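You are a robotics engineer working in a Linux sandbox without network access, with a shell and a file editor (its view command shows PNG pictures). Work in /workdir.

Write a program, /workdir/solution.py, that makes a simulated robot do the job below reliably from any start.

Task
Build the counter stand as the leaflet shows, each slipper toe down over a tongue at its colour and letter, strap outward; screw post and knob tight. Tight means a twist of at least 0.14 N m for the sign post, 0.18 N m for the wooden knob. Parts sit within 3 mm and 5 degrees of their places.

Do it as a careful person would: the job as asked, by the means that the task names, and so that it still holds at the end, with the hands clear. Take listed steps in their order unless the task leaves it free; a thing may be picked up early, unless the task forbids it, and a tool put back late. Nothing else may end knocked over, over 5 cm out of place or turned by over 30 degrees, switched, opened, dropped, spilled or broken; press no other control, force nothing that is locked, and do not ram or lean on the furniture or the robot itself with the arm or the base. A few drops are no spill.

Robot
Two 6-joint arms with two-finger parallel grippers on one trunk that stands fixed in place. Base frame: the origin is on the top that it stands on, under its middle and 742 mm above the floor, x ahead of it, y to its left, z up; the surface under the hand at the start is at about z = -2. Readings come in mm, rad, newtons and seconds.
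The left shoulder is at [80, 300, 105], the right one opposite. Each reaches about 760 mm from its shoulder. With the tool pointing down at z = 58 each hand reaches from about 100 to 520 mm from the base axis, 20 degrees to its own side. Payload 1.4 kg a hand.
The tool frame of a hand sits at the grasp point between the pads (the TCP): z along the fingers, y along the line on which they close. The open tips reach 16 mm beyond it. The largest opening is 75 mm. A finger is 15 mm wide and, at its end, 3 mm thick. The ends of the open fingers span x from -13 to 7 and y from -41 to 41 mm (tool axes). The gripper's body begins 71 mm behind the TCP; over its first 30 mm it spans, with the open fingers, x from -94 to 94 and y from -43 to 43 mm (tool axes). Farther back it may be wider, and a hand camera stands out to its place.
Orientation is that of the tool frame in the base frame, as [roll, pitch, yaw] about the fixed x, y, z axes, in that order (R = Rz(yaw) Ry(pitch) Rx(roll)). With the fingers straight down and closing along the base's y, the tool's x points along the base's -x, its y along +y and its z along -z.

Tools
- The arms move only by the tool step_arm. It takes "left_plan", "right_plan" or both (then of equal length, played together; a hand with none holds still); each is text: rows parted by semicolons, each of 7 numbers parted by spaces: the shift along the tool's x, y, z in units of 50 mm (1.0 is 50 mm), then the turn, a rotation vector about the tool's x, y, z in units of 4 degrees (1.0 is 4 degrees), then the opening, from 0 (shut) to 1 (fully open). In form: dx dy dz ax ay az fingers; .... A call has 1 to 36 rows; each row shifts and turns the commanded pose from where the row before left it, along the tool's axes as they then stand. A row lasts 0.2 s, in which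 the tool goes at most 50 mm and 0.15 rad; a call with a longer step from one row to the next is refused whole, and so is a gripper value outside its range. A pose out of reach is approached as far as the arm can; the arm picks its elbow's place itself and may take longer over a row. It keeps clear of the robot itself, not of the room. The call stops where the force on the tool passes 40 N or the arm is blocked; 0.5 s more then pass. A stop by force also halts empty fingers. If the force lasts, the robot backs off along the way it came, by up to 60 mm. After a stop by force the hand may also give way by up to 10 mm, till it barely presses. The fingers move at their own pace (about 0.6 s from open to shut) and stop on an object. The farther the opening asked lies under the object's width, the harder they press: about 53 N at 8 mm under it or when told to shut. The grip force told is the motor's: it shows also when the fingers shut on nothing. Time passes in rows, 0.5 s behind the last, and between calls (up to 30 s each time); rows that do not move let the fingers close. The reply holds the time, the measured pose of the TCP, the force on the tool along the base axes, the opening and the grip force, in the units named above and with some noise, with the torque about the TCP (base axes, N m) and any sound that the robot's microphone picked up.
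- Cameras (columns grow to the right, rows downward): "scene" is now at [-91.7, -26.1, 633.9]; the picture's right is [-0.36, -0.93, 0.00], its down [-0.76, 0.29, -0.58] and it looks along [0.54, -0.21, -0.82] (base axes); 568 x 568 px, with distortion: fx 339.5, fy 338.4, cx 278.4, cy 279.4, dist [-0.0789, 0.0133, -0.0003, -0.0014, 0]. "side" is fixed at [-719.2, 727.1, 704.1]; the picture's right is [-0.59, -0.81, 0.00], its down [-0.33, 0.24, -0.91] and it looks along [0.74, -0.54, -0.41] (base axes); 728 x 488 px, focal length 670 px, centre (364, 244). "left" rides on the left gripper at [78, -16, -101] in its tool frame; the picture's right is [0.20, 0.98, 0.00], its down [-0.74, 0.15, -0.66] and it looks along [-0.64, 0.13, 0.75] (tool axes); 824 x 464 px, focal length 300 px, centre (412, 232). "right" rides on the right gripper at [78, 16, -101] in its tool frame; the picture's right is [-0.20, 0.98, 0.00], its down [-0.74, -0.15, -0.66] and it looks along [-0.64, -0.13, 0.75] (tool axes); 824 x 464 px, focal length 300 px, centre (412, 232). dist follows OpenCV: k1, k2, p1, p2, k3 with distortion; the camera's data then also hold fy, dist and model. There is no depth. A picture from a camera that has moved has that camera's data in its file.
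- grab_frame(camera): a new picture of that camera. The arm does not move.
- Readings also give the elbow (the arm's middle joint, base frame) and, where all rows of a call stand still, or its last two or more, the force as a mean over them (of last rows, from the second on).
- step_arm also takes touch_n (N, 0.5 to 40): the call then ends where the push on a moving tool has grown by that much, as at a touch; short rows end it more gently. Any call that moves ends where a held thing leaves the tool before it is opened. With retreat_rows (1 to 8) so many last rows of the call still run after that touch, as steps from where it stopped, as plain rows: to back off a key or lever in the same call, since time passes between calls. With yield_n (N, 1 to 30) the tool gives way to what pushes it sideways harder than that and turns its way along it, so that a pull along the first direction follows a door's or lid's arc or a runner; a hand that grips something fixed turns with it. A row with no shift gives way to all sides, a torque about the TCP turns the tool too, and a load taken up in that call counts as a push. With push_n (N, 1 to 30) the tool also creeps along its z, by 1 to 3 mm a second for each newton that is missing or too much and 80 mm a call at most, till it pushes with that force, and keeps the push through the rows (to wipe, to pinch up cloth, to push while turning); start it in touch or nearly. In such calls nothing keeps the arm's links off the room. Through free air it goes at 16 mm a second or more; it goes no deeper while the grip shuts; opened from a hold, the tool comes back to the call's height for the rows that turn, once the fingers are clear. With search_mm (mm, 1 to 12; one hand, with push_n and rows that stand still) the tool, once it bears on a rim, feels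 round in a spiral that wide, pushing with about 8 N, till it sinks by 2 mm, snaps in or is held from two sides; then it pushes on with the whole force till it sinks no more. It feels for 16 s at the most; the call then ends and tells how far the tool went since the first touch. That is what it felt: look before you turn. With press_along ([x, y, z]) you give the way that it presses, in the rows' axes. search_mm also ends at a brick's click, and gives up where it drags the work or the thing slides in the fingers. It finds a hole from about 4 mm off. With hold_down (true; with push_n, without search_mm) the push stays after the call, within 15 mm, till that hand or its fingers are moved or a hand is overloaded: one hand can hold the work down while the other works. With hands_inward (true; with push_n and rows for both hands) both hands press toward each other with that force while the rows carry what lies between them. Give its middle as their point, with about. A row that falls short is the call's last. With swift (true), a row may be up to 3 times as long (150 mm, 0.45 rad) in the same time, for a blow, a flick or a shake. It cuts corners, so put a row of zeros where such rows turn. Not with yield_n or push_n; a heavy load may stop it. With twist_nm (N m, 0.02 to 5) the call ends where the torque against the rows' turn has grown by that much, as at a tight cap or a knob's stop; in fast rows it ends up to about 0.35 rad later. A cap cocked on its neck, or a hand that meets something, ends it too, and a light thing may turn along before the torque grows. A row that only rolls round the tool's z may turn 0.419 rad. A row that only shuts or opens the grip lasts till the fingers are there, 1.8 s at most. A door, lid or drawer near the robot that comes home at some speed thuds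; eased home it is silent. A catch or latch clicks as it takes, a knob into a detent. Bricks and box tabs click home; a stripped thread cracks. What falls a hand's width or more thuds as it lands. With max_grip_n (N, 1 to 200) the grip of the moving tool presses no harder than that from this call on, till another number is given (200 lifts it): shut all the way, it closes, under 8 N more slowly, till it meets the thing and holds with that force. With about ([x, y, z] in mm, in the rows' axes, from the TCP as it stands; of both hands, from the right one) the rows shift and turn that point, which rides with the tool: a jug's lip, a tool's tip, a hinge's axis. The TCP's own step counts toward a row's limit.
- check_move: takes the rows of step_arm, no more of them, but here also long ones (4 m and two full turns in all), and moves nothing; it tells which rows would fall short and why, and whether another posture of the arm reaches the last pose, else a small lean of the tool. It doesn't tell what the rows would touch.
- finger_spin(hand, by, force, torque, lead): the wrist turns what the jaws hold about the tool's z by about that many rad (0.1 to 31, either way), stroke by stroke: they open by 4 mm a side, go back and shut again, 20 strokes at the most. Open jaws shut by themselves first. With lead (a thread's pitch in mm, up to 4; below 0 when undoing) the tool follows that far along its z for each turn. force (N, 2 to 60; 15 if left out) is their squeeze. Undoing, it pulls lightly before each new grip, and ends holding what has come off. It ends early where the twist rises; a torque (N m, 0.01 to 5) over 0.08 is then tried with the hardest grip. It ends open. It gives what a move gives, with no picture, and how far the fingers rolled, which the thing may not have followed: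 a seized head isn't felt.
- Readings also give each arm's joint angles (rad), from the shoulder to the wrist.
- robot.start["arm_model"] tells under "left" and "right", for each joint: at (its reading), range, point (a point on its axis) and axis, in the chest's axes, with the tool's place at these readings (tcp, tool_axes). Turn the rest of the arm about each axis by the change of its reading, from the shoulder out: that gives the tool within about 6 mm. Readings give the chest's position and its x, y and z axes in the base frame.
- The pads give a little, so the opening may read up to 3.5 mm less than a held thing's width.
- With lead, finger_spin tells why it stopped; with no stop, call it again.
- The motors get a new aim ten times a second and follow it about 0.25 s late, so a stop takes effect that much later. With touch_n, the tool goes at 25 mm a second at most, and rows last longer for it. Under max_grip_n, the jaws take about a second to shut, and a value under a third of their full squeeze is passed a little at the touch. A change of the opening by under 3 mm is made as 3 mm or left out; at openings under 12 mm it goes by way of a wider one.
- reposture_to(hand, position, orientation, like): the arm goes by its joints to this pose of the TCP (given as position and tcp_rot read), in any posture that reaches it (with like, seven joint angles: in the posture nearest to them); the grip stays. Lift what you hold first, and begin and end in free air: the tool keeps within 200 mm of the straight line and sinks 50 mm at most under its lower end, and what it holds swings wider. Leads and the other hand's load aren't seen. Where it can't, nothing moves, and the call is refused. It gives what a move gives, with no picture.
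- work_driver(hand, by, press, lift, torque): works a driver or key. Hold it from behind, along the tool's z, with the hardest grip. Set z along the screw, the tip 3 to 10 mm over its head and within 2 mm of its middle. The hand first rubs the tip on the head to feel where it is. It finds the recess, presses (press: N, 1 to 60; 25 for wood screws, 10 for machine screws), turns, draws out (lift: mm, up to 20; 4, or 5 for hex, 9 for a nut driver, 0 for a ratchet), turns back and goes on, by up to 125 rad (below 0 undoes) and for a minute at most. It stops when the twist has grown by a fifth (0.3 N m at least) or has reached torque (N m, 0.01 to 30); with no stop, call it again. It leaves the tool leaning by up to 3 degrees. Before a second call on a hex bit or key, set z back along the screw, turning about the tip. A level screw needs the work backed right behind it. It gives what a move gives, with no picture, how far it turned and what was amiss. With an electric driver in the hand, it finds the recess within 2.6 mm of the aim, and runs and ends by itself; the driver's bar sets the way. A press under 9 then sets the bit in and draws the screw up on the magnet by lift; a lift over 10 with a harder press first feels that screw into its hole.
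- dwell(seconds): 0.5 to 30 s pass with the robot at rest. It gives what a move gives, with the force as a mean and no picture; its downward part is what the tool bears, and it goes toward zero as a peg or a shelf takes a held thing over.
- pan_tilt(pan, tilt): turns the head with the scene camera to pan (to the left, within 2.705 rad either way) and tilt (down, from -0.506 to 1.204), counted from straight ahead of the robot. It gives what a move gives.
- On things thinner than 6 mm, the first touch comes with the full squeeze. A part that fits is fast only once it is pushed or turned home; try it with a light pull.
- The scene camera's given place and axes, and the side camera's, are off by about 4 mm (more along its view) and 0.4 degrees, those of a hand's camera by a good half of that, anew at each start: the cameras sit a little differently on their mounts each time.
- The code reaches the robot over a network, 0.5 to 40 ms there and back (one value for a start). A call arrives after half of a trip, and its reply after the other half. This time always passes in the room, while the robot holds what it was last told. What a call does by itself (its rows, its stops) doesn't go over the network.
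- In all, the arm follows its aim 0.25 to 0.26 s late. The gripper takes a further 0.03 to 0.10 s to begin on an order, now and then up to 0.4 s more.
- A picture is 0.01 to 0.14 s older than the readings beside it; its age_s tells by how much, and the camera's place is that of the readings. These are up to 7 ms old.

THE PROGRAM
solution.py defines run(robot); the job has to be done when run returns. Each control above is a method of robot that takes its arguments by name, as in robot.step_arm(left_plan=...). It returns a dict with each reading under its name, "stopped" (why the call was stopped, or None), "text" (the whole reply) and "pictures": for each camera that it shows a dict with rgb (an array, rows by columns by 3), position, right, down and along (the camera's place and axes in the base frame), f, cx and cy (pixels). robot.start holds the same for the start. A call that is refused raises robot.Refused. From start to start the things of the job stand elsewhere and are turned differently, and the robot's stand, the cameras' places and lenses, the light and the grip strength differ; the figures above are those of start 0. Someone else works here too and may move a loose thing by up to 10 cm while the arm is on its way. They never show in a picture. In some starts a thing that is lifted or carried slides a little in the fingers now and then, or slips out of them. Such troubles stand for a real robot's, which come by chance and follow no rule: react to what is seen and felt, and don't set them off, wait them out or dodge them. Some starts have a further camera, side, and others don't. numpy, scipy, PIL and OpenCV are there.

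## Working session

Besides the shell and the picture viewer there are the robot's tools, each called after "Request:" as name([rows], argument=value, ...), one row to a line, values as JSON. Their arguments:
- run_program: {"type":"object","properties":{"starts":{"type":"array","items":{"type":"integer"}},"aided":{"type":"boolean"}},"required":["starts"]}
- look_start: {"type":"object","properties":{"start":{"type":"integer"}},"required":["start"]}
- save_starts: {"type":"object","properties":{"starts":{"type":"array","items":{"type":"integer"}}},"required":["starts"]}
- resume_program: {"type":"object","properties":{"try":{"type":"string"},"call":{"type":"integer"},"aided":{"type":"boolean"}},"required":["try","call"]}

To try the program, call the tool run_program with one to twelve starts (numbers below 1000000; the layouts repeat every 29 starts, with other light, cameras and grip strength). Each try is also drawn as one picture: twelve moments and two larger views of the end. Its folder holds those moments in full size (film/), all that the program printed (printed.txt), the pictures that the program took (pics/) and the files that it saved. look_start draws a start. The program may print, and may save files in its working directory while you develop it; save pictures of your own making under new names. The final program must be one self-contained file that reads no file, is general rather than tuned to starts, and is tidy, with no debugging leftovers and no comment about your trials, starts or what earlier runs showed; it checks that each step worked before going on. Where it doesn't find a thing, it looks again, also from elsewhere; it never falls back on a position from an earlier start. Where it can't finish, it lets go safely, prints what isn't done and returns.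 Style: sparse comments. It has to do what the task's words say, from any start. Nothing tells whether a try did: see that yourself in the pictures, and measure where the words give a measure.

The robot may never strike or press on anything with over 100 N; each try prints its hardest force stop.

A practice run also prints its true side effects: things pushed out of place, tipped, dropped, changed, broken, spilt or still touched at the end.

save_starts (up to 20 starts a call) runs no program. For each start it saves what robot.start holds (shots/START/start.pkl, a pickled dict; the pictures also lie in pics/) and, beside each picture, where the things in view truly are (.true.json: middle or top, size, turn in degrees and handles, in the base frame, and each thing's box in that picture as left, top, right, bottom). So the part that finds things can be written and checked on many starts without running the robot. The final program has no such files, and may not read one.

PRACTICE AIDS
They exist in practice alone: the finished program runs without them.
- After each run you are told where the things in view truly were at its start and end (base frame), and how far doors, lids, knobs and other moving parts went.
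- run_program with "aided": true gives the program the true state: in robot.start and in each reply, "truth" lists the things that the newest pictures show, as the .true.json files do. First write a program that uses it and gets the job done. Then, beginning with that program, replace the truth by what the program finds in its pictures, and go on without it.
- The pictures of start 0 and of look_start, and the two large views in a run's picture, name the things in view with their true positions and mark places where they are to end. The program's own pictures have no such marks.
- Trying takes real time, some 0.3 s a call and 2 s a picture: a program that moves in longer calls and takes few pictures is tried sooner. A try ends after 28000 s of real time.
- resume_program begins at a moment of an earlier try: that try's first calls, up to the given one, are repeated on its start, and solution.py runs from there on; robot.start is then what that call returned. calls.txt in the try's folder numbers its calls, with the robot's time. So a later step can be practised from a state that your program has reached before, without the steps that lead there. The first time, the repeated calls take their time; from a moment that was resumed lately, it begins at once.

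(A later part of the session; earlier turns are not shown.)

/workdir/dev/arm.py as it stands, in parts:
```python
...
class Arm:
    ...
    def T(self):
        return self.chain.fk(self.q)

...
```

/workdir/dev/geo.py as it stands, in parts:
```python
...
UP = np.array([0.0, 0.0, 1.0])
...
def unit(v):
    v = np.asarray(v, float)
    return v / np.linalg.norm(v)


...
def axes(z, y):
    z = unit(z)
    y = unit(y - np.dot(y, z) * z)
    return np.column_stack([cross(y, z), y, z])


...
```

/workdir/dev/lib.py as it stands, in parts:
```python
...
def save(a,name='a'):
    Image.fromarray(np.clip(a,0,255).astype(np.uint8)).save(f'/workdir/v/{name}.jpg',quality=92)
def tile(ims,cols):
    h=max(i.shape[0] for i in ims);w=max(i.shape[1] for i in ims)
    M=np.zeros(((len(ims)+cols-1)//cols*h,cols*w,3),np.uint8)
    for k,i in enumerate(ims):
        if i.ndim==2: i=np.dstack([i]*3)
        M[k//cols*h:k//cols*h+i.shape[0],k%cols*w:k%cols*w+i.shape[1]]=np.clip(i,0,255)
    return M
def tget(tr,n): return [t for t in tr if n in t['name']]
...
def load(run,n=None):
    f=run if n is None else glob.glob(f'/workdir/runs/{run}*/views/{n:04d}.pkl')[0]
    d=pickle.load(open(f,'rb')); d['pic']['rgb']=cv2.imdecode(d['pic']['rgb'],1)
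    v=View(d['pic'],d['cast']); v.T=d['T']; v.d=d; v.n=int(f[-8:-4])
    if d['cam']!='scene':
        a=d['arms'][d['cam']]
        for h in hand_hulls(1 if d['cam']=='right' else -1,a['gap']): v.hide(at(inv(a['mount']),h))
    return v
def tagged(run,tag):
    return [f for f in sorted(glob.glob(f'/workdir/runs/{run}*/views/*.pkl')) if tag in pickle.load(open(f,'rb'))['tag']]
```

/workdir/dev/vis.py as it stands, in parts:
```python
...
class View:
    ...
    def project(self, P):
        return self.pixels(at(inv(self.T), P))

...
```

```bash
cd /workdir/dev && cat arm.py
```

```text
# The arms: self-calibration on the base's labels, motion with the joints' friction allowed for, and looking.

class Trouble(Exception):
    pass


def note(*what):  # DEV
    pass  # DEV


def gravity_torque(chain, q):
    Rs, ps = chain.frames(q)
    roots = [chain.foot] + ps[:5]
    masses = [(1, 1.47, [0, 0, -132]), (2, 0.98, [-125, 0, -6]), (3, 0.47, [-20, 0, 55]), (4, 0.4, [35, 0, 0]),
              (5, 0.7, [-86, 0, 41])]
    torque = np.zeros(np.shape(q))
    for k, mass, where in masses:
        p = ps[k] + Rs[k] @ np.array(where, float)
        for j in range(1, k + 1):
            d, a = p - roots[j], Rs[j][..., AXIS[j]]
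            torque[..., j] += mass * 9.81e-3 * (d[..., 0] * a[..., 1] - d[..., 1] * a[..., 0])
    return torque


class Calibration:
    """Kalman filter over each arm's joint offsets, passing joint errors, camera mount and sag, and the base's pose."""

    PASSING = np.array([0.8, 1.0, 1.0, 1.2, 1.5, 1.5]) * 1e-3
    ARM = np.r_[0.015, 0.015, 0.02, 0.04, 0.04, 0.04, PASSING, 1.6, 1.6, 3, [0.003] * 3, 1e-6, 4e-4, 8e-4, 1.5e-3, 1e-6, 1e-6]

    def __init__(self):
        self.x = np.zeros(52)
        self.P = np.diag(np.r_[self.ARM, self.ARM, 1, 1, 1, 1] ** 2)

    def base(self, x=None):
        x = self.x if x is None else x
        return pose(rz(x[51]), x[48:51])

    def set_base(self, T, spread):
        self.x[48:] = [*T[:3, 3], heading(T[:3, 0])]
        self.P[48:], self.P[:, 48:] = 0, 0
        self.P[48:, 48:] = np.diag(np.square(spread))

    def moved(self, arm, amount):
        i, keep = arm.slot + 6 + np.arange(6), np.exp(-amount / 0.5 - 0.03)
        self.x[i] *= keep
        self.P[i] *= keep
        self.P[:, i] *= keep
        self.P[i, i] += (1 - keep ** 2) * self.PASSING ** 2

    def update(self, predict, seen, info, gate=np.inf):
        noise = np.linalg.inv(info + np.diag([1e-4] * 3 + [1.0] * 3))
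        x = self.x
        for _ in range(2):
            guess = inv(predict(x))
            J = np.array([untwist(guess @ predict(x + d)) for d in np.eye(52) * 1e-5]).T / 1e-5
            miss = untwist(guess @ seen) + J @ (x - self.x)
            S = np.linalg.inv(J @ self.P @ J.T + noise)
            K = self.P @ J.T @ S
            x = self.x + K @ miss
        self.surprise = miss @ S @ miss
        if self.surprise > gate:
            return False
        A = np.eye(52) - K @ J
        self.x, self.P = x, A @ self.P @ A.T + K @ noise @ K.T
        return True


class Arm:
    SAG = np.array([0, 0.6, 0.5, 5.7, 3.0, 0]) * 1e-3
    PLAY = np.array([2.5, 0.6, 0.4, 0.4, 0.8, 0.6]) * 1e-3
    LAG = np.array([4.0, 12.0, 11.0, 11.0, 7.0, 7.0]) * 1e-3

    def __init__(self, rig, name):
        self.rig, self.name, self.chain, self.motors = rig, name, Chain(name), Chain(name)
        self.slot = 0 if name == "left" else 24
        self.slack, self.held, self.cast, self.opening = np.zeros(6), None, None, 75.0
        self.read(rig.robot.start)
        self.aim, self.last = self.reading.copy(), self.reading.copy()
        self.told_mount = inv(self.motors.fk(self.reading)) @ View(rig.robot.start["pictures"][name]).told
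        self.set_limits()

    def read(self, reply):
        T = pose(Rot.from_euler("xyz", reply[self.name + "_tcp_rot"]).as_matrix(), reply[self.name + "_position"])
        s = self.motors.side
        q = (np.delete(reply[self.name + "_joint angles"], 2) - [0, 0, 0, 0, np.pi / 2, 0]) * [s, 1, 1, 1, -s, s]
        F, w = self.motors.fk(q), np.array([0.01, 0.01, 0.01, 1.5, 1.5, 1.5])
        J, miss = self.motors.jac(q) * w[:, None], np.r_[T[:3, 3] - F[:3, 3], rotvec(T[:3, :3] @ F[:3, :3].T)] * w
        self.reading = q + np.linalg.solve(J.T @ J + np.eye(6), J.T @ miss)
        self.gap, self.squeeze = reply[self.name + "_finger_gap"], reply[self.name + "_finger_force"]
        self.force, self.torque = (np.array(reply[self.name + k]) for k in ("_contact_force", "_torque"))

    def set_limits(self):
        offset = self.rig.cal.x[self.slot:self.slot + 6]
        self.chain.lo = self.motors.lo + np.maximum(offset, -0.02) + 0.02
        self.chain.hi = self.motors.hi + np.minimum(offset, 0.02) - 0.02

    def error(self, q, x=None, load=None):
        x = (self.rig.cal.x if x is None else x)[self.slot:]
        load = gravity_torque(self.motors, q) if load is None else load
        return x[:6] + x[6:12] + (self.SAG + x[18:24]) * load + np.tanh(load / 0.05) * [0, 0, 0, 0, 0.0015, 0]

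    def mount(self, x=None):
        return self.told_mount @ twist((self.rig.cal.x if x is None else x)[self.slot + 12:self.slot + 18])

    @property
    def q(self):
        return self.reading + self.slack + self.error(self.reading)

    @property
    def T(self):
        return self.chain.fk(self.q)

    @property
    def other(self):
        return self.rig.arms[self.name == "left"]

    def body(self, gap=None, load=None):
        hand = hand_balls(self.gap if gap is None else gap)
        if load is None and gap is None and self.held:
            load = self.held.balls(self.held.grip)
        return hand if load is None else np.vstack([hand, load])

    def space(self, hand=None, ignore=(), other=None):
        solids = [s for name, group in self.rig.solids().items() if name not in ignore for s in group]
        other = arm_balls(self.other.chain, self.other.q, self.other.body()) if other is None else other
        return Space(self.chain, self.body() if hand is None else hand, solids, other, self.rig.floor)

    def send(self, aims, rest=1, **options):
        """Play motor aims as rows; tells why the arm stopped, if it did."""
        aims = np.clip(np.reshape(aims, (-1, 6)), self.motors.lo, self.motors.hi)
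        steps, last = [], self.aim
        for aim in aims:
            far, turn = apart(*self.motors.fk(np.array([last, aim])))
            steps += list(np.linspace(last, aim, int(max(far / 46, turn / 0.14)) + 2)[1:])
            last = aim
        steps += [last] * rest
        for i in range(0, len(steps), 36):
            part = np.array([self.aim] + steps[i:i + 36])
            Ts = self.motors.fk(part)
            rows = [np.r_[untwist(inv(a) @ b) / [50, 50, 50, 4 * DEG, 4 * DEG, 4 * DEG], self.opening / 75]
                    for a, b in zip(Ts, Ts[1:])]
            plan = ";".join(" ".join("%.6f" % v for v in row) for row in rows)
            reply = self.rig.call("step_arm", **{self.name + "_plan": plan}, **options)
            self.aim = part[-1]
            if "commanded pose is now the measured" in reply["text"]:
                self.aim = self.reading.copy()
            self.track(part if not reply["stopped"] else part[:0])
            if reply["stopped"]:
                note(self.name, reply["stopped"])
                return reply["stopped"]
        return None

    def track(self, aims):
        amount = 0
        for aim in [*aims, None]:
            now = self.reading if aim is None else np.clip(self.last, aim - 1.6 * self.LAG, aim + 1.6 * self.LAG)
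            self.slack = np.clip(self.slack - (now - self.last), -self.PLAY, self.PLAY)
            amount += np.linalg.norm(now - self.last)
            self.last = now
        self.rig.cal.moved(self, amount)

    def aims_for(self, qs):
        """Motor aims that lead each joint by its friction, so that the links pass through qs."""
        qs = np.array(qs)
        before = np.vstack([self.q, qs[:-1]])
        lead, slack, aims = np.clip(self.aim - self.reading, -self.LAG, self.LAG), self.slack, []
        for q, step in zip(qs - self.error(qs), qs - before):
            share = np.clip(np.abs(step) / 0.0015, 0, 1)
            lead = lead + share * (np.sign(step) * self.LAG - lead)
            slack = slack + share * (-np.sign(step) * self.PLAY - slack)
            aims.append(q - slack + lead)
        return np.array(aims)

    def follow(self, way, pace=44.0):
        qs = []
        for a, b in zip(way, way[1:]):
            Ts = self.chain.fk(np.linspace(a, b, 7))
            length = 6 * max(max(d, t * 320) for d, t in map(apart, Ts, Ts[1:]))
            qs += [a + (b - a) * s for s in eased(max(length, travel(a, b) / 2), pace)]
        stop = self.send(self.aims_for(qs))
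        if stop:
            raise Trouble("the %s arm was stopped on its way" % self.name)

    def goto(self, q, margin=22, ignore=()):
        space = self.space(ignore=ignore)
        way = space.path(self.q, q, margin, 150) or space.path(self.q, q, margin / 2, 400)
        if way is None:
            raise Trouble("no clear way for the %s arm" % self.name)
        self.follow(way, 32 if self.held else 44)

    def through(self, Ts, rest=1, **options):
        qs, room = self.chain.ik(np.array(Ts))
        if room.min() < -0.03:
            raise Trouble("out of the %s arm's reach" % self.name)
        return self.send(self.aims_for(qs), rest, **options)

    def line(self, T, pace=15.0, **options):
        start = self.T
        far, turn = apart(start, T)
        return self.through([blend(start, T, s) for s in eased(max(far, turn * 200), pace)], **options)

    def settle(self, T, within=0.5, point=(0, 0, 0), tries=5):
        """Creep to T joint by joint, learning how far each aim has to lead."""
        lag = np.array([self.LAG, self.LAG]) * 0.8
        for _ in range(tries):
            now = self.T
            if np.linalg.norm(at(now, point) - at(T, point)) < within and apart(now, T)[1] < max(within * DEG, 0.006):
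                return True
            need, before = self.chain.ik(T)[0] - self.q, self.reading
            way, j = np.sign(need) * (np.abs(need) > 0.0004), np.arange(6)
            side, lead = (way > 0).astype(int), self.aim - before
            push = np.maximum(lag[side, j], np.minimum(way * lead, 2 * self.LAG))
            step = need + self.slack + way * self.PLAY
            first = np.where(way != 0, before + way * push, before + 0.6 * lead)
            last = first + step * np.abs(way)
            self.send(np.linspace(first, last, 2 + min(int(np.abs(need).max() / 0.006), 8)))
            went = (self.reading - before) * way
            lag[side, j] = np.where(way == 0, lag[side, j], (self.aim - self.reading) * way + (went < 0.0004) * 0.15 * self.LAG)
            lag = np.clip(lag, 0, 3 * self.LAG)
            note("   settle", need * 1000, went * 1000, (self.aim - self.reading) * 1000, at(self.T, point) - at(T, point))
        return np.linalg.norm(at(self.T, point) - at(T, point)) < within

    def jaws(self, gap, **options):
        self.opening = float(np.clip(gap, 0, 75))
        return self.send([], 2, **options)

    def look(self):
        pic = self.rig.robot.grab_frame(camera=self.name)["pictures"][self.name]
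        view = View(pic, self.cast)
        for hull in hand_hulls(self.chain.side, self.gap):
            view.hide(at(inv(self.mount()), hull))
        view.T = self.T @ self.mount()
        self.rig.record(view, pic, self)  # DEV
        return view

    def fit_mount(self):
        view = self.look()
        view.hidden[:] = False
        outline = finger_outline(self.chain.side, self.gap)
        fit = Fit(outline, [(view, np.eye(4))], inv(self.mount()), [3, 3, 3, 0.3, 0.3, 0.3], (14, 8, 4, 2, 2))
        note(self.name, "mount", fit.share, fit.x)
        return fit.share > 0.6 and self.rig.cal.update(lambda x: inv(self.mount(x)), fit.T, fit.info)

    def viewpoints(self, points, near, far, low=40, high=90, toward=None, count=6000):
        """Postures from which all the points show in the hand's picture."""
        rng, middle = self.rig.rng, np.mean(points, 0)
        turn = rng.uniform(-np.pi, np.pi, count) if toward is None else toward[0] + toward[1] * rng.uniform(-1, 1, count)
        R = spin(2, turn) @ spin(1, (90 + rng.uniform(low, high, count)) * DEG) @ spin(2, rng.uniform(-np.pi, np.pi, count))
        C = np.tile(np.eye(4), (count, 1, 1))
        C[:, :3, 3] = middle - R[:, :, 2] * rng.uniform(near, far, (count, 1))
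        C[:, :3, :3] = R @ spin(1, rng.uniform(-0.5, 0.5, count)) @ spin(0, rng.uniform(-0.5, -0.1, count))
        q, room = self.chain.ik(C @ inv(self.mount()))
        q, C = q[room > 0.05], C[room > 0.05]
        blank = View(self.rig.robot.start["pictures"][self.name], np.zeros(3))
        for hull in hand_hulls(self.chain.side, self.gap):
            blank.hide(at(inv(self.mount()), hull), 8)
        P = (points - C[:, None, :3, 3]) @ C[:, :3, :3]
        ok = (blank.shows(blank.pixels(P), 12) & (P[..., 2] > 50)).all(1)
        return q[ok], C[ok]

    def take_best(self, q, cost, margin=25):
        space = self.space()
        order = np.argsort(cost)[:300]
        for i in range(0, len(order), 20):
            some = q[order[i:i + 20]]
            for goal in some[space.clearance(some) > margin][:1]:
                way = space.path(self.q, goal, min(margin, 22), 80)
                if way:
                    self.follow(way, 32 if self.held else 44)
                    return True
        return False

    def park(self):
        self.goto(self.parked())

    def parked(self):
        return np.array([-self.chain.side * 1.2, -0.5, 1.5, 1.2, 0, 0])


def eased(length, pace):
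    """Shares of a way, in steps of at most pace, with a gentle start and end."""
    for n in range(1, 400):
        k = np.arange(n)
        speed = np.minimum(np.minimum((k + 1) / 2, ((n - k) / 4) ** 1.4), 1)
        if speed.sum() * pace >= length:
            break
    return np.cumsum(speed) / speed.sum()


class Rig:
    def __init__(self, robot):
        self.robot, self.cal, self.rng = robot, Calibration(), np.random.default_rng(1)
        self.arms = [Arm(self, "left"), Arm(self, "right")]
        self.things, self.reply = {}, robot.start
        self.fixed = {"mast": [drum(pose(), 62, -20, 130), drum(pose(p=[-45, 0, 0]), 65, 130, 800)]}

    @property
    def floor(self):
        return self.cal.x[50] - BASE_H

    def record(self, *a):  # DEV
        pass  # DEV

    def call(self, name, **arguments):
        self.reply = getattr(self.robot, name)(**arguments)
        for arm in self.arms:
            arm.read(self.reply)
        return self.reply

    def solids(self):
        out = dict(self.fixed, base=[drum(self.cal.base(), BASE_R, -BASE_H, 0)])
        out.update({name: t.solids(t.T) for name, t in self.things.items() if t.T is not None and not t.hand})
        return out

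    def sight_base(self, arm, view, rough=False, slots=range(6)):
        """Correct the arm's calibration by the base in this picture."""
        guess = self.cal.base()
        if rough:
            guess = seek_base(view, guess, 70, [0])[1]
            guess = Fit(base_outline([]), [(view, view.T)], guess, [15, 15, 15, 4, 4, 4], (12, 8, 5, 4)).T
        fit = Fit(base_outline(slots), [(view, view.T)], guess, [5, 5, 5, 1, 1, 1], (4, 3, 2, 2))
        q, load = arm.reading + arm.slack, gravity_torque(arm.motors, arm.reading)

        def predict(x):
            return inv(arm.chain.fk(q + arm.error(q, x, load)) @ arm.mount(x)) @ self.cal.base(x)

        ok = fit.met > 25 and fit.share > 0.5 and self.cal.update(predict, inv(view.T) @ fit.T, fit.info, 60)
        note("  base", arm.name, ok, round(fit.met), fit.share, fit.x * [1, 1, 1, 57, 57, 57], getattr(self.cal, "surprise", 0))
        view.T = arm.T @ arm.mount()
        return ok

    def calibrate(self, arm, count=6):
        points, used = at(self.cal.base(), ring(70, 0, 6)[0]), []
        for _ in range(count + 4):
            q, C = arm.viewpoints(points, 190, 420, 25, 90, count=20000)
            away = C[:, :3, 3] - self.cal.base()[:3, 3]
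            cost = np.linalg.norm(away, axis=1) + 0.5 * np.hypot(away[:, 0], away[:, 1]) + 0.1 * travel(q, arm.q)
            if used:
                cost -= 130 * np.min([np.linalg.norm((q - u) * [1, 1.5, 1.5, 1, 1, 0.7], axis=1) for u in used], 0)
            if arm.take_best(q, cost, 45 if len(used) < 2 else 30) and self.sight_base(arm, arm.look(), True):
                used.append(arm.q)
            if len(used) == count:
                break
        arm.set_limits()
        if len(used) < 3:
            raise Trouble("the %s hand's camera does not find the base" % arm.name)
```

```bash
cd /workdir/dev && cat devtools.py tboot.py t4.py lib.py lay.py mont.py
```

```text
# ---- development only ----
import pickle, os, time, traceback
_LOG = open('log.txt', 'w'); _RIG = []
def _f(x):
    if isinstance(x, np.ndarray): return np.array2string(x, precision=2, suppress_small=True, max_line_width=300).replace('  ', ' ').replace('  ', ' ')
    if isinstance(x, (float, np.floating)): return '%.2f' % x
    return str(x)
def note(*a):
    _LOG.write('%6.1f ' % (_RIG[0].reply['time_s'] if _RIG else 0) + ' '.join(map(_f, a)) + '\n'); _LOG.flush()
class _Count:
    def __init__(s, r): s._r = r; s.n = 0; s.truth = r.start.get('truth'); s.start = r.start; s.Refused = r.Refused
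    def __getattr__(s, k):
        f = getattr(s._r, k)
        def g(**a):
            s.n += 1
            r = f(**a)
            if r.get('truth'): s.truth = r['truth']
            for key in r:
                if key not in s.start and not any(w in key for w in ('mean force', 'joints allow', 'taken', 'truth')): note('   reply:', key, r[key])
            return r
        return g
_init = Rig.__init__
def _init2(self, robot):
    _init(self, _Count(robot)); _RIG[:] = [self]; os.makedirs('views', exist_ok=True); self.tag = ''
Rig.__init__ = _init2
def _record(self, view, pic, arm):
    n = view.n = self.robot.n
    p = dict(pic); p['rgb'] = cv2.imencode('.jpg', p['rgb'], [cv2.IMWRITE_JPEG_QUALITY, 98, cv2.IMWRITE_JPEG_SAMPLING_FACTOR, cv2.IMWRITE_JPEG_SAMPLING_FACTOR_444])[1]
    pickle.dump(dict(pic=p, T=view.T, cam=arm.name if arm else 'scene', base=self.cal.base(), tag=self.tag, truth=self.robot.truth, cast=arm.cast if arm else None,
        arms={a.name: dict(T=a.T, q=a.q, mount=a.mount(), gap=a.gap) for a in self.arms},
        things={k: dict(T=t.T, grip=t.grip, hand=t.hand.name if t.hand else None, foot=getattr(t, 'foot', None)) for k, t in self.things.items()}), open('views/%04d.pkl' % n, 'wb'))
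    note('  pic', n, arm.name if arm else 'scene', self.tag)
Rig.record = _record
def tget(n): return [t for t in _RIG[0].robot.truth if n in t['name']]
def tpose(t): return pose(rz(t['yaw'] * DEG), t['centre'])
def safe(f):
    def g(robot):
        try: f(robot)
        except BaseException:
            t = traceback.format_exc(); note(t); print('CRASH', t[-400:])
    return g
def boot(robot):
    rig = Rig(robot)
    rig.cal.set_base(shifted(tpose(tget('base')[0]), [0, 0, 8]), [8, 8, 4, .03])
    for i, t in enumerate(robot.start['truth']):
        if 'base' not in t['name']: rig.fixed[t['name'] + str(i)] = [box(tpose(t), np.array(t['size']) / 2)]
    o = tget('orange left')[0]['centre']
    rig.fixed['leaflet'] = [box(pose(p=[o[0] + 230, o[1] + 20, 150]), [130, 260, 160]), box(pose(p=[850, 0, 500]), [80, 2000, 600])]
    for a in rig.arms: a.park()
    for a in rig.arms:
        a.fit_mount(); a.jaws(0); a.fit_mount(); rig.calibrate(a); a.park()
    note(rig.cal.x[:24] * 1000, rig.cal.x[24:48] * 1000, rig.cal.x[48:], rig.cal.x[51] / DEG, tget('base')[0])
    return rig
def run(robot):
    rig = boot(robot)
    rig.tag = 'scene'
    for pan in (-.8, 0, .8):
        rig.call('pan_tilt', pan=pan, tilt=.9); pic = rig.robot.grab_frame(camera='scene')['pictures']['scene']; rig.record(View(pic), pic, None)
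    for name, N, near, far in (('teal right', 22, 130, 230), ('teal left', 10, 130, 230), ('knob', 5, 90, 200), ('stand sign', 5, 120, 220), ('post', 4, 200, 400), ('tongue', 6, 150, 300)):
        rig.tag = name; used = []
        for a in sorted(rig.arms, key=lambda a: np.linalg.norm(a.chain.foot - tget(name)[0]['centre']))[:2 if N > 20 else 1]:
            for k in range(N if not used else 8):
                t = tget(name)[len(tget(name)) // 2]; h = np.array(t['size']) / 2 * .9
                q, C = a.viewpoints(at(tpose(t), corners(-h, h)), near, far, 3, 90, count=40000)
                d = C[:, :3, 3] - t['centre']; r = np.linalg.norm(d, axis=1); d /= r[:, None]
                cost = r / 500 - (np.min([np.linalg.norm(d - u, axis=1) for u in used], 0) if used else 0)
                if not a.take_best(q, cost, 20): break
                v = a.look(); used.append(unit(v.T[:3, 3] - t['centre']))
            a.park()
    B = rig.cal.base(); a = rig.arms[int(B[1, 3] < 0)]; rig.tag = 'settle'
    for k in range(4):
        q, C = a.viewpoints(at(B, ring(70, 0, 6)[0]), 190, 300)
        q = q[a.chain.room(q) > .2]
        a.take_best(q, rig.rng.random(len(q)), 40); rig.sight_base(a, a.look()); T = a.T
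        for m in (5, 2, 1):
            T = shifted(T, rig.rng.normal(0, m, 3)); note('target', m)
            a.settle(T, .25, tries=7); rig.sight_base(a, a.look())
        for dz in (-5, -5, -5, 5, 5, 5):
            T = shifted(T, [0, 0, dz]); a.line(T, 3); note('line', a.T[:3, 3] - T[:3, 3], (a.aim - a.reading) * 1000)
    r = a.motors.fk(a.reading)
    for i in range(2):
        rig.call('reposture_to', hand=a.name, position=list(r[:3, 3]), orientation=list(Rot.from_matrix(r[:3, :3]).as_euler('xyz'))); note(rig.reply['text'][:300], apart(r, a.motors.fk(a.reading)))
import os,sys,pickle,glob,time
for _f in 'geo kin plan vis models see arm job'.split():
    _p=f'/workdir/dev/{_f}.py'
    if os.path.exists(_p): exec(compile(open(_p).read(),_p,'exec'))
from PIL import Image
np.set_printoptions(precision=2,suppress=True,linewidth=170)
def save(a,name='a'):
    Image.fromarray(np.clip(a,0,255).astype(np.uint8)).save(f'/workdir/v/{name}.jpg',quality=92)
def tile(ims,cols):
    h=max(i.shape[0] for i in ims);w=max(i.shape[1] for i in ims)
    M=np.zeros(((len(ims)+cols-1)//cols*h,cols*w,3),np.uint8)
    for k,i in enumerate(ims):
        if i.ndim==2: i=np.dstack([i]*3)
        M[k//cols*h:k//cols*h+i.shape[0],k%cols*w:k%cols*w+i.shape[1]]=np.clip(i,0,255)
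    return M
def tget(tr,n): return [t for t in tr if n in t['name']]
def tpose(t): return pose(rz(t['yaw']*DEG),t['centre'])
def draw(v,fit=None,k=0,C=None,outline=None,T=None,S=1,img=None,col=(0,255,0)):
    im=cv2.resize(np.clip(v.rgb*np.where(v.hidden,.8,1)[...,None],0,255).astype(np.uint8),None,fx=S,fy=S,interpolation=cv2.INTER_CUBIC) if img is None else img
    C=v.T if C is None else C
    if T is None and fit is not None: T=fit.T
    def dots(uv,c):
        for u in np.clip((uv+.5)*S-.5,-99,9999): cv2.circle(im,tuple(u.round().astype(int)),1 if S>1 else 0,c,-1)
    if outline:
        M=inv(C)@T
        for g in outline(inv(M)[:3,3]): dots(v.pixels(at(M,g[1])),col)
    if fit is not None: dots(fit.pairs[k][1],(255,0,0))
    return im
def load(run,n=None):
    f=run if n is None else glob.glob(f'/workdir/runs/{run}*/views/{n:04d}.pkl')[0]
    d=pickle.load(open(f,'rb')); d['pic']['rgb']=cv2.imdecode(d['pic']['rgb'],1)
    v=View(d['pic'],d['cast']); v.T=d['T']; v.d=d; v.n=int(f[-8:-4])
    if d['cam']!='scene':
        a=d['arms'][d['cam']]
        for h in hand_hulls(1 if d['cam']=='right' else -1,a['gap']): v.hide(at(inv(a['mount']),h))
    return v
def tagged(run,tag):
    return [f for f in sorted(glob.glob(f'/workdir/runs/{run}*/views/*.pkl')) if tag in pickle.load(open(f,'rb'))['tag']]
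import json,glob,os,pickle
def truth(s):
    T={}
    for f in glob.glob(f'/workdir/shots/{s}/pics/*.true.json'):
        for t in json.load(open(f))['things']:
            T[(t['name'],tuple(t['centre']))]=t
    return sorted(T.values(),key=lambda t:(t['name'],t['centre']))
if __name__=='__main__':
  for s in sorted(map(int,os.listdir('shots'))):
    d=pickle.load(open(f'shots/{s}/start.pkl','rb'))
    print('==',s,d['left_position'],d['right_position'],d['head pan, tilt'],d['chest position'],{c:(p['rgb'].shape[:2],p['f']) for c,p in d['pictures'].items()},d['pictures']['scene']['position'])
    print('   '+'; '.join(f"{t['name'].replace('small ','').replace('-foot slipper','').replace('wooden ','').replace('stand ','')} {[int(x) for x in t['centre'][:2]]} {int(t['yaw'])}" for t in truth(s)))
    print('   ',set((t['name'].split()[-1],tuple(t['size']),tuple(t['foot_top_z']),t['tilt']) for t in truth(s)) if s<4 else '')
import sys
from PIL import Image, ImageDraw
# usage: mont.py out cols scale files...   (hand cams are shown rotated 180)
out,cols,sc=sys.argv[1],int(sys.argv[2]),float(sys.argv[3])
ims=[]
for f in sys.argv[4:]:
    im=Image.open(f).convert('RGB')
    if f.endswith(('_left.png','_right.png')): im=im.rotate(180)
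    im=im.resize((int(im.width*sc),int(im.height*sc)),Image.LANCZOS)
    ImageDraw.Draw(im).text((3,3),f[-28:],fill=(255,255,0))
    ims.append(im)
w=max(i.width for i in ims);h=max(i.height for i in ims)
M=Image.new('RGB',(cols*w,(len(ims)+cols-1)//cols*h))
for k,i in enumerate(ims): M.paste(i,(k%cols*w,k//cols*h))
M.save(out,quality=90)
```

View /workdir/start0/pics/000_scene.png

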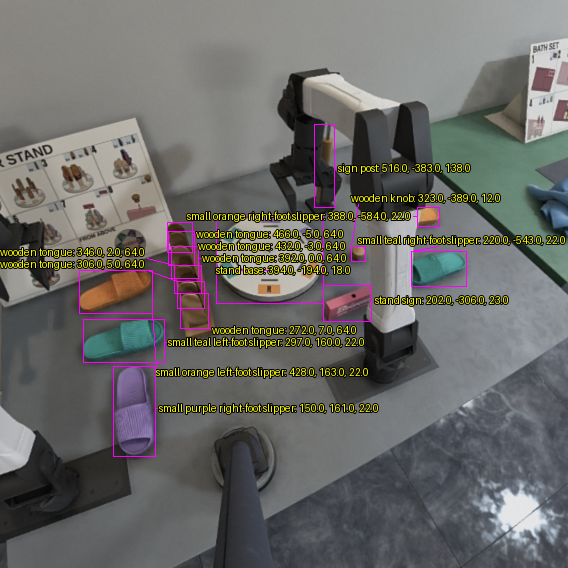

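View /workdir/start0/pics/000_side.png

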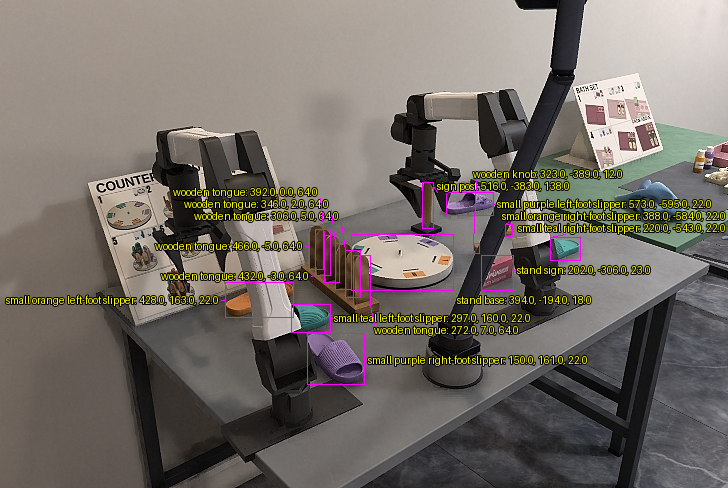

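```bash
cd /workdir && tail -60 runs/007_start18/log.txt | cut -c1-400; cat shots/0/pics/000_scene.true.json | head -c 2500
```

```text
 395.4 line [-0.05 -0.04 -1.54] [ -0.61 -25.71 -2.03 -3.75 -2.02 9.95]
 397.1 line [-0.21 0.1 -1.59] [ -0.53 -23.57 -4.88 -0.65 -2.8 9.76]
 400.9   pic 196 left settle
 400.9   base left True 319 0.99 [ 0.02 -0.1 -0.44 -0.15 -0.23 0.03] 6.43
 400.9 target 5
 403.8    settle [ -7.09 51.49 -41.67 -8.06 1.04 -7.23] [14.48 59.01 44.77 5.01 3.98 17.97] [ -0.82 3.27 -5.7 -12.66 3.07 5.13] [-0.15 -0.72 -1. ]
 405.1    settle [ 2.27 -6.59 3.03 -3.69 -2.35 10.81] [4.85 5.29 4.3 3.79 1.71 1.03] [ 5.62 -12.1 8.33 -12.56 -7.84 16.58] [-0.18 -0.68 -0.81]
 406.4    settle [ 2.24 -2.53 -0.49 0.06 -2.19 9.8 ] [ 2.93 1.48 -0.57 -0. 0.45 14.99] [ 5.08 -13.15 -7.56 -5.43 -9.58 12.59] [ 0.53 0.44 -0.48]
 407.6    settle [-0.57 -1.09 -1.07 2.16 -1.69 -5.17] [ 5.45 2.87 2.01 3.38 0.99 11.52] [ -0.94 -11.37 -9.07 8.37 -10.28 6.35] [-0.09 -0.07 0.47]
 408.9    settle [-0.15 1.76 0.12 -0.43 -0.66 6.37] [ 0. 2.5 -0. 2.24 2.33 6.05] [ 0.02 3.73 -5.12 -11.55 -8.61 14.11] [ 0.08 -0.54 0.17]
 410.1    settle [0.42 0.43 0.44 1.02 1.7 0.34] [5.58 2.12 0.41 3.14 2.21 0. ] [4.92 2.04 9.15 7.05 4.16 6.5 ] [-0.18 0.02 -0.36]
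 411.2    settle [-0.19 -1.72 0.42 -1.25 1.13 -1.36] [-0. 0.46 0.1 3.7 -0.87 0.87] [ 1.87 -13.83 9.86 -9.91 6.16 -0.74] [ 0.54 -0.1 -0.39]
 411.2   pic 204 left settle
 411.2   base left True 308 0.99 [-0.63 0.07 0.16 -0.02 -0.08 -0.03] 3.85
 411.2 target 2
 412.7    settle [-10.8 -5.04 4.14 3.87 3.67 -10.66] [13.22 3.07 3.41 4.73 1.63 17.43] [ -5.77 -16.55 10.88 8.74 9.08 1.17] [ 0.32 -0.2 -0.6 ]
 414.1    settle [-2.66 -2.74 1. -0. 2.88 6.76] [ 5.86 0.08 -0.45 -0. 7.46 2.68] [ -2.57 -19.2 12.32 3.98 4.49 10.88] [-0.05 -0.38 -0.38]
 415.2    settle [ 3.15 -2.67 0.98 -1.26 -4.59 5.27] [3.76 4.06 1.8 0.23 0.94 1.36] [ 7.59 -19.61 13.61 -10.62 -10.85 14.78] [-0.42 0. 0.49]
 416.4    settle [ 3.11 1.79 -0.38 -1.28 -4.62 2.7 ] [ 3.86 2.33 -0. 2.41 2.19 1.92] [ 8.08 9.85 7.54 -11.71 -13.94 16.76] [ 0.2 0.55 -0.16]
 417.5    settle [-1.24 0.23 -1.01 0.57 -1.52 0.78] [ 5.95 -0. 0.03 3.09 1.02 5.56] [ -1.19 6.11 -10.59 7.03 -16.04 13.18] [-0.64 0.3 -0.13]
 418.7    settle [ 1.33 0.21 -1.03 -1.68 -0.53 -4.79] [8.06 0. 8.03 1.66 3.4 9.62] [ 6.34 1.83 -6.01 -12.54 -14.78 4.82] [ 1. -0.82 1.04]
 420.0    settle [-1.79 -1.45 6.22 -0.91 2.83 4.82] [5.91 7.46 9.24 0.94 3.63 5.76] [ -2.08 -14.81 11.38 -12.51 3.69 13.44] [-0.37 0.76 0.74]
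 420.0   pic 212 left settle
 420.0   base left True 311 0.99 [ 0.11 -0.1 0.11 -0.05 -0.17 -0.08] 2.08
 420.0 target 1
 421.5    settle [-3.64 8.86 -0.49 -5.27 -1.07 -3.45] [ 4.51 16.31 4.94 3.79 1.19 13.95] [ -2.33 3.35 -5.15 -13.99 -7.09 4.9 ] [ 0.5 -0.89 -0.82]
 422.8    settle [ 0.82 -6.28 3.64 -1.41 -1.05 10.47] [5.21 1.43 0.22 0.76 0.56 3.98] [ 3.81 -15.66 13.02 -14.64 -7.99 13.29] [ 0.69 -0.77 -0.74]
 424.2    settle [ 0.57 -6.06 3.64 -0.67 -0.9 6.48] [-0.34 -0.52 2.8 1.49 -0.97 6.57] [ 4.72 -22.24 16.1 -13.82 -9.86 14.4 ] [ 0.6 -0.4 -1.06]
 425.4    settle [ 0.54 -5.38 1.42 0.83 -0.88 -0.11] [ 1.99 13.66 5.88 1.93 3.04 -0. ] [ 4.21 -16.96 11.64 8.5 -9.72 8.2 ] [-1.08 0.88 0.76]
 426.7    settle [-1.15 7.1 -4.46 -0.37 1.2 -0.57] [5.94 7.33 3.26 0. 5.36 1.64] [-2.53 4.33 -7.15 5.31 3.04 1.07] [-0.24 0.68 -0.18]
 427.9    settle [-0.23 0.96 -2.01 -0.33 -2.53 1.05] [-0. 3.17 2.94 0. 3.49 4.29] [ -3.04 2.12 -6.21 3.89 -10.36 12.36] [ 0.31 0.16 -0.32]
 429.0    settle [-0.26 -2.22 0.94 -0.22 -0.64 -3.21] [ 0. 7.17 6.88 -0. -0.1 7.74] [ -1.57 -13.21 6.5 2.14 -11.1 4.49] [-1.08 0.71 -0.28]
 429.0   pic 220 left settle
 429.0   base left True 311 0.99 [ 0.02 -0.16 -0.13 -0.05 -0.16 -0.04] 2.11
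 430.7 line [-0.31 0.31 -0.62] [ -2.01 9.43 10.17 -12.41 -8.37 10.79]
 432.2 line [-0.13 0.3 0.03] [ -1.8 -11.2 13.21 -14.59 -8.49 8.65]
 433.8 line [-0.14 0.31 0.74] [ -1.41 -14.48 16.13 -17.8 -8.18 9.29]
 435.3 line [0.13 0.14 0.82] [ -2.47 -14.25 -5.58 5.5 -8.82 8.61]
 436.9 line [-0.24 0.39 0.78] [ -2.58 -12.98 -6.87 5.13 -8.4 9.13]
 438.4 line [ 0.39 -0.02 1.15] [ -3.23 -13.37 -6.21 7.8 -7.95 8.76]
 439.2 time_s: 439.2
left_position: [312.8, 163.4, 142.4]
left_tcp_rot: [2.99, 0.218, 2.965]
left_contact_force: [-2.0, 0.9, 0.2]
left_torque: [0.06, 0.01, 0.04]
left_finger_gap: 0.0
left_finger_force: 40.5
left_joint angles: [0.567, 0.08, 0.0, 1.662, 1.257, 1.794, 0.391]
left_elbow: [94.9, 278.1, 367.9]
r (1.1889804576042307, 0.0027250477672729513)
 439.9 time_s: 439.9
left_position: [312.4, 162.9, 142.5]
left_tcp_rot: [2.988, 0.219, 2.964]
left_contact_force: [0.2, 0.5, 0.3]
left_torque: [0.02, -0.02, 0.02]
left_finger_gap: 0.0
left_finger_force: 40.9
left_joint angles: [0.569, 0.08, 0.0, 1.662, 1.257, 1.794, 0.393]
left_elbow: [94.9, 278.1, 367.9]
 (0.6141963785925114, 0.0024551618811145116)
{"time_s": 0.0, "things": [{"name": "stand base", "centre": [394.0, -194.0, 18.0], "size": [250.0, 250.0, 40.0], "yaw": -82.0, "tilt": 0, "foot_top_z": [-2.0, 38.0], "box": [216, 215, 323, 303]}, {"name": "small orange right-foot slipper", "centre": [388.0, -584.0, 22.0], "size": [64.0, 161.0, 48.0], "yaw": -14.0, "tilt": 0, "foot_top_z": [-2.0, 46.0], "box": [417, 207, 439, 226]}, {"name": "small orange left-foot slipper", "centre": [428.0, 163.0, 22.0], "size": [64.0, 161.0, 48.0], "yaw": -172.0, "tilt": 0, "foot_top_z": [-2.0, 46.0], "box": [79, 270, 152, 313]}, {"name": "small purple right-foot slipper", "centre": [150.0, 161.0, 22.0], "size": [64.0, 161.0, 48.0], "yaw": 86.0,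 "tilt": 0, "foot_top_z": [-2.0, 46.0], "box": [113, 366, 155, 456]}, {"name": "small purple left-foot slipper", "centre": [573.0, -595.0, 22.0], "size": [64.0, 161.0, 48.0], "yaw": 173.0, "tilt": 0, "foot_top_z": [-2.0, 46.0]}, {"name": "small teal right-foot slipper", "centre": [220.0, -543.0, 22.0], "size": [64.0, 161.0, 48.0], "yaw": -2.0, "tilt": 0, "foot_top_z": [-2.0, 46.0], "box": [411, 251, 466, 286]}, {"name": "small teal left-foot slipper", "centre": [297.0, 160.0, 22.0], "size": [64.0, 161.0, 48.0], "yaw": 177.0, "tilt": 0, "foot_top_z": [-2.0, 46.0], "box": [83, 319, 164, 362]}, {"name": "wooden tongue", "centre": [272.0, 7.0, 64.0], "size": [36.0, 4.0, 122.0], "yaw": -93.0, "tilt": 3, "foot_top_z": [3.0, 126.0], "box": [180, 293, 208, 328]}, {"name": "wooden tongue", "centre": [306.0, 5.0, 64.0], "size": [36.0, 4.0, 122.0], "yaw": -93.0, "tilt": 3, "foot_top_z": [3.0, 126.0], "box": [177, 281, 204, 308]}, {"name": "wooden tongue", "centre": [346.0, 2.0, 64.0], "size": [36.0, 4.0, 122.0], "yaw": -93.0, "tilt": 3, "foot_top_z": [3.0, 126.0], "box": [174, 265, 201, 293]}, {"name": "wooden tongue", "centre": [392.0, 0.0, 64.0], "size": [36.0, 4.0, 122.0], "yaw": -93.0, "tilt": 3, "foot_top_z": [3.0, 126.0], "box": [171, 246, 198, 278]}, {"name": "wooden tongue", "centre": [432.0, -3.0, 64.0], "size": [36.0, 4.0, 122.0], "yaw": -93.0, "tilt": 3, "foot_top_z": [3.0, 126.0], "box": [168, 231, 194, 265]}, {"name": "wooden tongue", "centre": [466.0, -5.0, 64.0], "size": [36.0, 4.0, 122.0], "yaw": -93.0, "tilt": 3, "foot_top_z": [3.0, 126.0], "box": [167, 222, 192, 252]}, {"name": "stand sign", "centre": [202.0, -306.0, 23.0], "size": [120.0, 20.0, 50.0], "yaw": -88.0, "tilt": 0, "foot_top_z": [-2.0, 48.0], "box": [323, 285, 371, 321]}, {"name": "sign post", "centre":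 [516.0, 
```

```bash
cd /workdir/dev && cat > s1.py <<'E'
from lib import *
def crop(v,c,R,size=260):
    # rectified crop around point c with world-up
    z=unit(c-v.T[:3,3]); up=UP if abs(z[2])<.97 else np.array([1.,0,0])
    A=axes(z,-up); d=np.linalg.norm(c-v.T[:3,3])
    g=np.linspace(-R,R,size); X,Y=np.meshgrid(g,g)
    P=c+X[...,None]*A[:,0]+Y[...,None]*A[:,1]
    return cv2.remap(v.rgb,*np.moveaxis(v.project(P).astype(np.float32),-1,0),cv2.INTER_CUBIC)
if __name__=='__main__':
  ims=[]
  for f in tagged('007','teal right'):
    v=load(f); t=tget(v.d['truth'],'teal right')
    if not t: continue
    t=t[0]; print(v.n,t['centre'],t['yaw'],end='; ')
    im=np.clip(crop(v,np.array(t['centre']),100)*1.3,0,255).astype(np.uint8); cv2.putText(im,str(v.n),(3,14),0,.5,(255,255,0)); ims.append(im)
  save(tile(ims,6))
E
python3 s1.py
```

```text
Traceback (most recent call last):
  File "/workdir/dev/s1.py", line 16, in <module>
    save(tile(ims,6))
         ~~~~^^^^^^^
  File "/workdir/dev/lib.py", line 10, in tile
    h=max(i.shape[0] for i in ims);w=max(i.shape[1] for i in ims)
ValueError: max() iterable argument is empty
```

View /workdir/v/a.jpg

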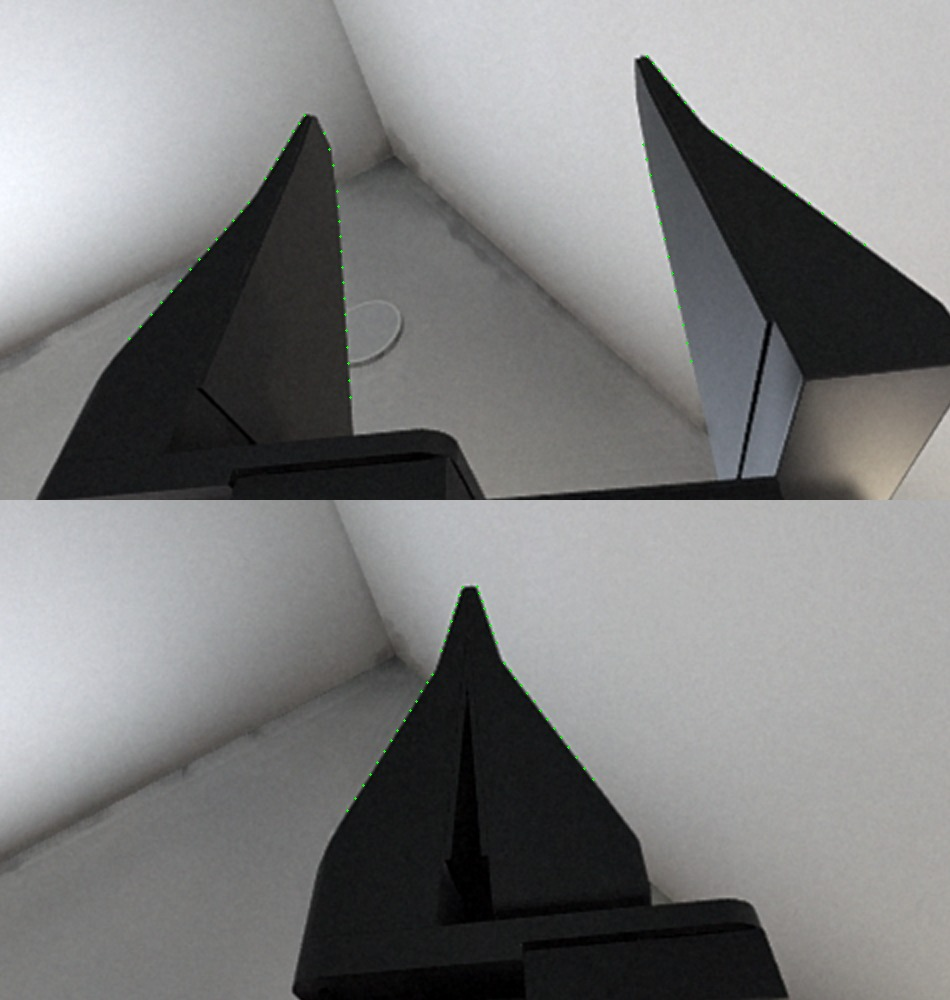

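```bash
cd /workdir && ls runs/007_start18 runs/007_start18/views | head -120 | tr '\n' ' '; grep -c pic runs/007_start18/log.txt; grep ' pic ' runs/007_start18/log.txt | awk '{print $3,$4,$5,$6}' | tr '\n' ';'; ls runs/007_start18/pics | head; du -sh runs/007_start18/*
```

```text
runs/007_start18: calls.txt film film.png log.txt pics printed.txt solution.py views  runs/007_start18/views: 0003.pkl 0005.pkl 0007.pkl 0009.pkl 0011.pkl 0013.pkl 0015.pkl 0017.pkl 0019.pkl 0021.pkl 0023.pkl 0026.pkl 0028.pkl 0031.pkl 0033.pkl 0035.pkl 0038.pkl 0040.pkl 0042.pkl 0046.pkl 0048.pkl 0050.pkl 0052.pkl 0055.pkl 0058.pkl 0060.pkl 0062.pkl 0065.pkl 0068.pkl 0070.pkl 0073.pkl 0075.pkl 0078.pkl 0080.pkl 0082.pkl 0085.pkl 0088.pkl 0090.pkl 0092.pkl 0094.pkl 0097.pkl 0100.pkl 0103.pkl 0111.pkl 0119.pkl 0127.pkl 0135.pkl 0143.pkl 0151.pkl 0156.pkl 0164.pkl 0172.pkl 0180.pkl 0188.pkl 0196.pkl 0204.pkl 0212.pkl 0220.pkl 58
3 left  ;5 left  ;7 left  ;9 left  ;11 left  ;13 left  ;15 left  ;17 left  ;19 right  ;21 right  ;23 right  ;26 right  ;28 right  ;31 right  ;33 right  ;35 right  ;38 scene scene ;40 scene scene ;42 scene scene ;46 left teal left;48 left teal left;50 left teal left;52 left teal left;55 left teal left;58 left knob ;60 left knob ;62 left knob ;65 left stand sign;68 left stand sign;70 left stand sign;73 left stand sign;75 left stand sign;78 left post ;80 left post ;82 left post ;85 left post ;88 left tongue ;90 left tongue ;92 left tongue ;94 left tongue ;97 left tongue ;100 left tongue ;103 left settle ;111 left settle ;119 left settle ;127 left settle ;135 left settle ;143 left settle ;151 left settle ;156 left settle ;164 left settle ;172 left settle ;180 left settle ;188 left settle ;196 left settle ;204 left settle ;212 left settle ;220 left settle ;000_left.json
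000_left.png
000_right.json
000_right.png
000_scene.json
000_scene.png
000_side.json
000_side.png
004_left.json
004_left.png
8.0K	runs/007_start18/calls.txt
2.0M	runs/007_start18/film
964K	runs/007_start18/film.png
24K	runs/007_start18/log.txt
27M	runs/007_start18/pics
0	runs/007_start18/printed.txt
44K	runs/007_start18/solution.py
8.8M	runs/007_start18/views
```

```bash
cd /workdir/dev && cat > s2.py <<'E'
from s1 import *
ims=[]
for tag,R in (('teal left',100),('knob',30),('stand sign',75),('post',150),('tongue',130)):
  for f in tagged('007',tag):
    v=load(f); t=tget(v.d['truth'],tag)
    if not t: continue
    t=t[len(t)//2]; print(v.n,t['centre'],t['yaw'],end='; ')
    im=np.clip(crop(v,np.array(t['centre']),R)*1.3,0,255).astype(np.uint8); cv2.putText(im,str(v.n),(3,14),0,.5,(255,255,0)); ims.append(im)
save(tile(ims,6))
print([(t['name'],t['centre'],t['yaw']) for t in load('007',40).d['truth']])
E
python3 s2.py
```

```text
46 [398.0, 581.0, 18.0] -180.0; 48 [398.0, 581.0, 18.0] -180.0; 50 [398.0, 581.0, 18.0] -180.0; 52 [398.0, 581.0, 18.0] -180.0; 55 [398.0, 581.0, 18.0] -180.0; 58 [131.0, 55.0, 8.0] -2.0; 60 [135.0, -37.0, 8.0] -3.0; 62 [135.0, -37.0, 8.0] -3.0; 65 [276.0, 16.0, 19.0] -177.0; 68 [276.0, 16.0, 19.0] -177.0; 70 [276.0, 16.0, 19.0] -177.0; 73 [276.0, 16.0, 19.0] -177.0; 75 [276.0, 16.0, 19.0] -177.0; 78 [580.0, 118.0, 133.0] -128.0; 80 [580.0, 118.0, 133.0] -128.0; 82 [580.0, 118.0, 133.0] -128.0; 85 [580.0, 118.0, 133.0] -128.0; 88 [314.0, 425.0, 60.0] -100.0; 90 [314.0, 425.0, 60.0] -100.0; 92 [314.0, 425.0, 60.0] -100.0; 94 [314.0, 425.0, 60.0] -100.0; 97 [314.0, 425.0, 60.0] -100.0; 100 [314.0, 425.0, 60.0] -100.0; [('stand base', [375.0, 205.0, 14.0], -98.0), ('small orange right-foot slipper', [368.0, -142.0, 18.0], 6.0), ('small orange left-foot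 slipper', [492.0, 510.0, 18.0], -178.0), ('small purple right-foot slipper', [136.0, 597.0, 18.0], 3.0), ('small purple left-foot slipper', [578.0, -195.0, 18.0], 92.0), ('small teal right-foot slipper', [258.0, -113.0, 18.0], 1.0), ('small teal left-foot slipper', [398.0, 581.0, 18.0], -180.0), ('wooden tongue', [196.0, 446.0, 60.0], -100.0), ('wooden tongue', [229.0, 440.0, 60.0], -100.0), ('wooden tongue', [269.0, 433.0, 60.0], -100.0), ('wooden tongue', [314.0, 425.0, 60.0], -100.0), ('wooden tongue', [354.0, 418.0, 60.0], -100.0), ('wooden tongue', [387.0, 412.0, 60.0], -100.0), ('stand sign', [276.0, 16.0, 19.0], -177.0), ('sign post', [580.0, 118.0, 133.0], -128.0), ('wooden knob', [131.0, 55.0, 8.0], -2.0)]
```

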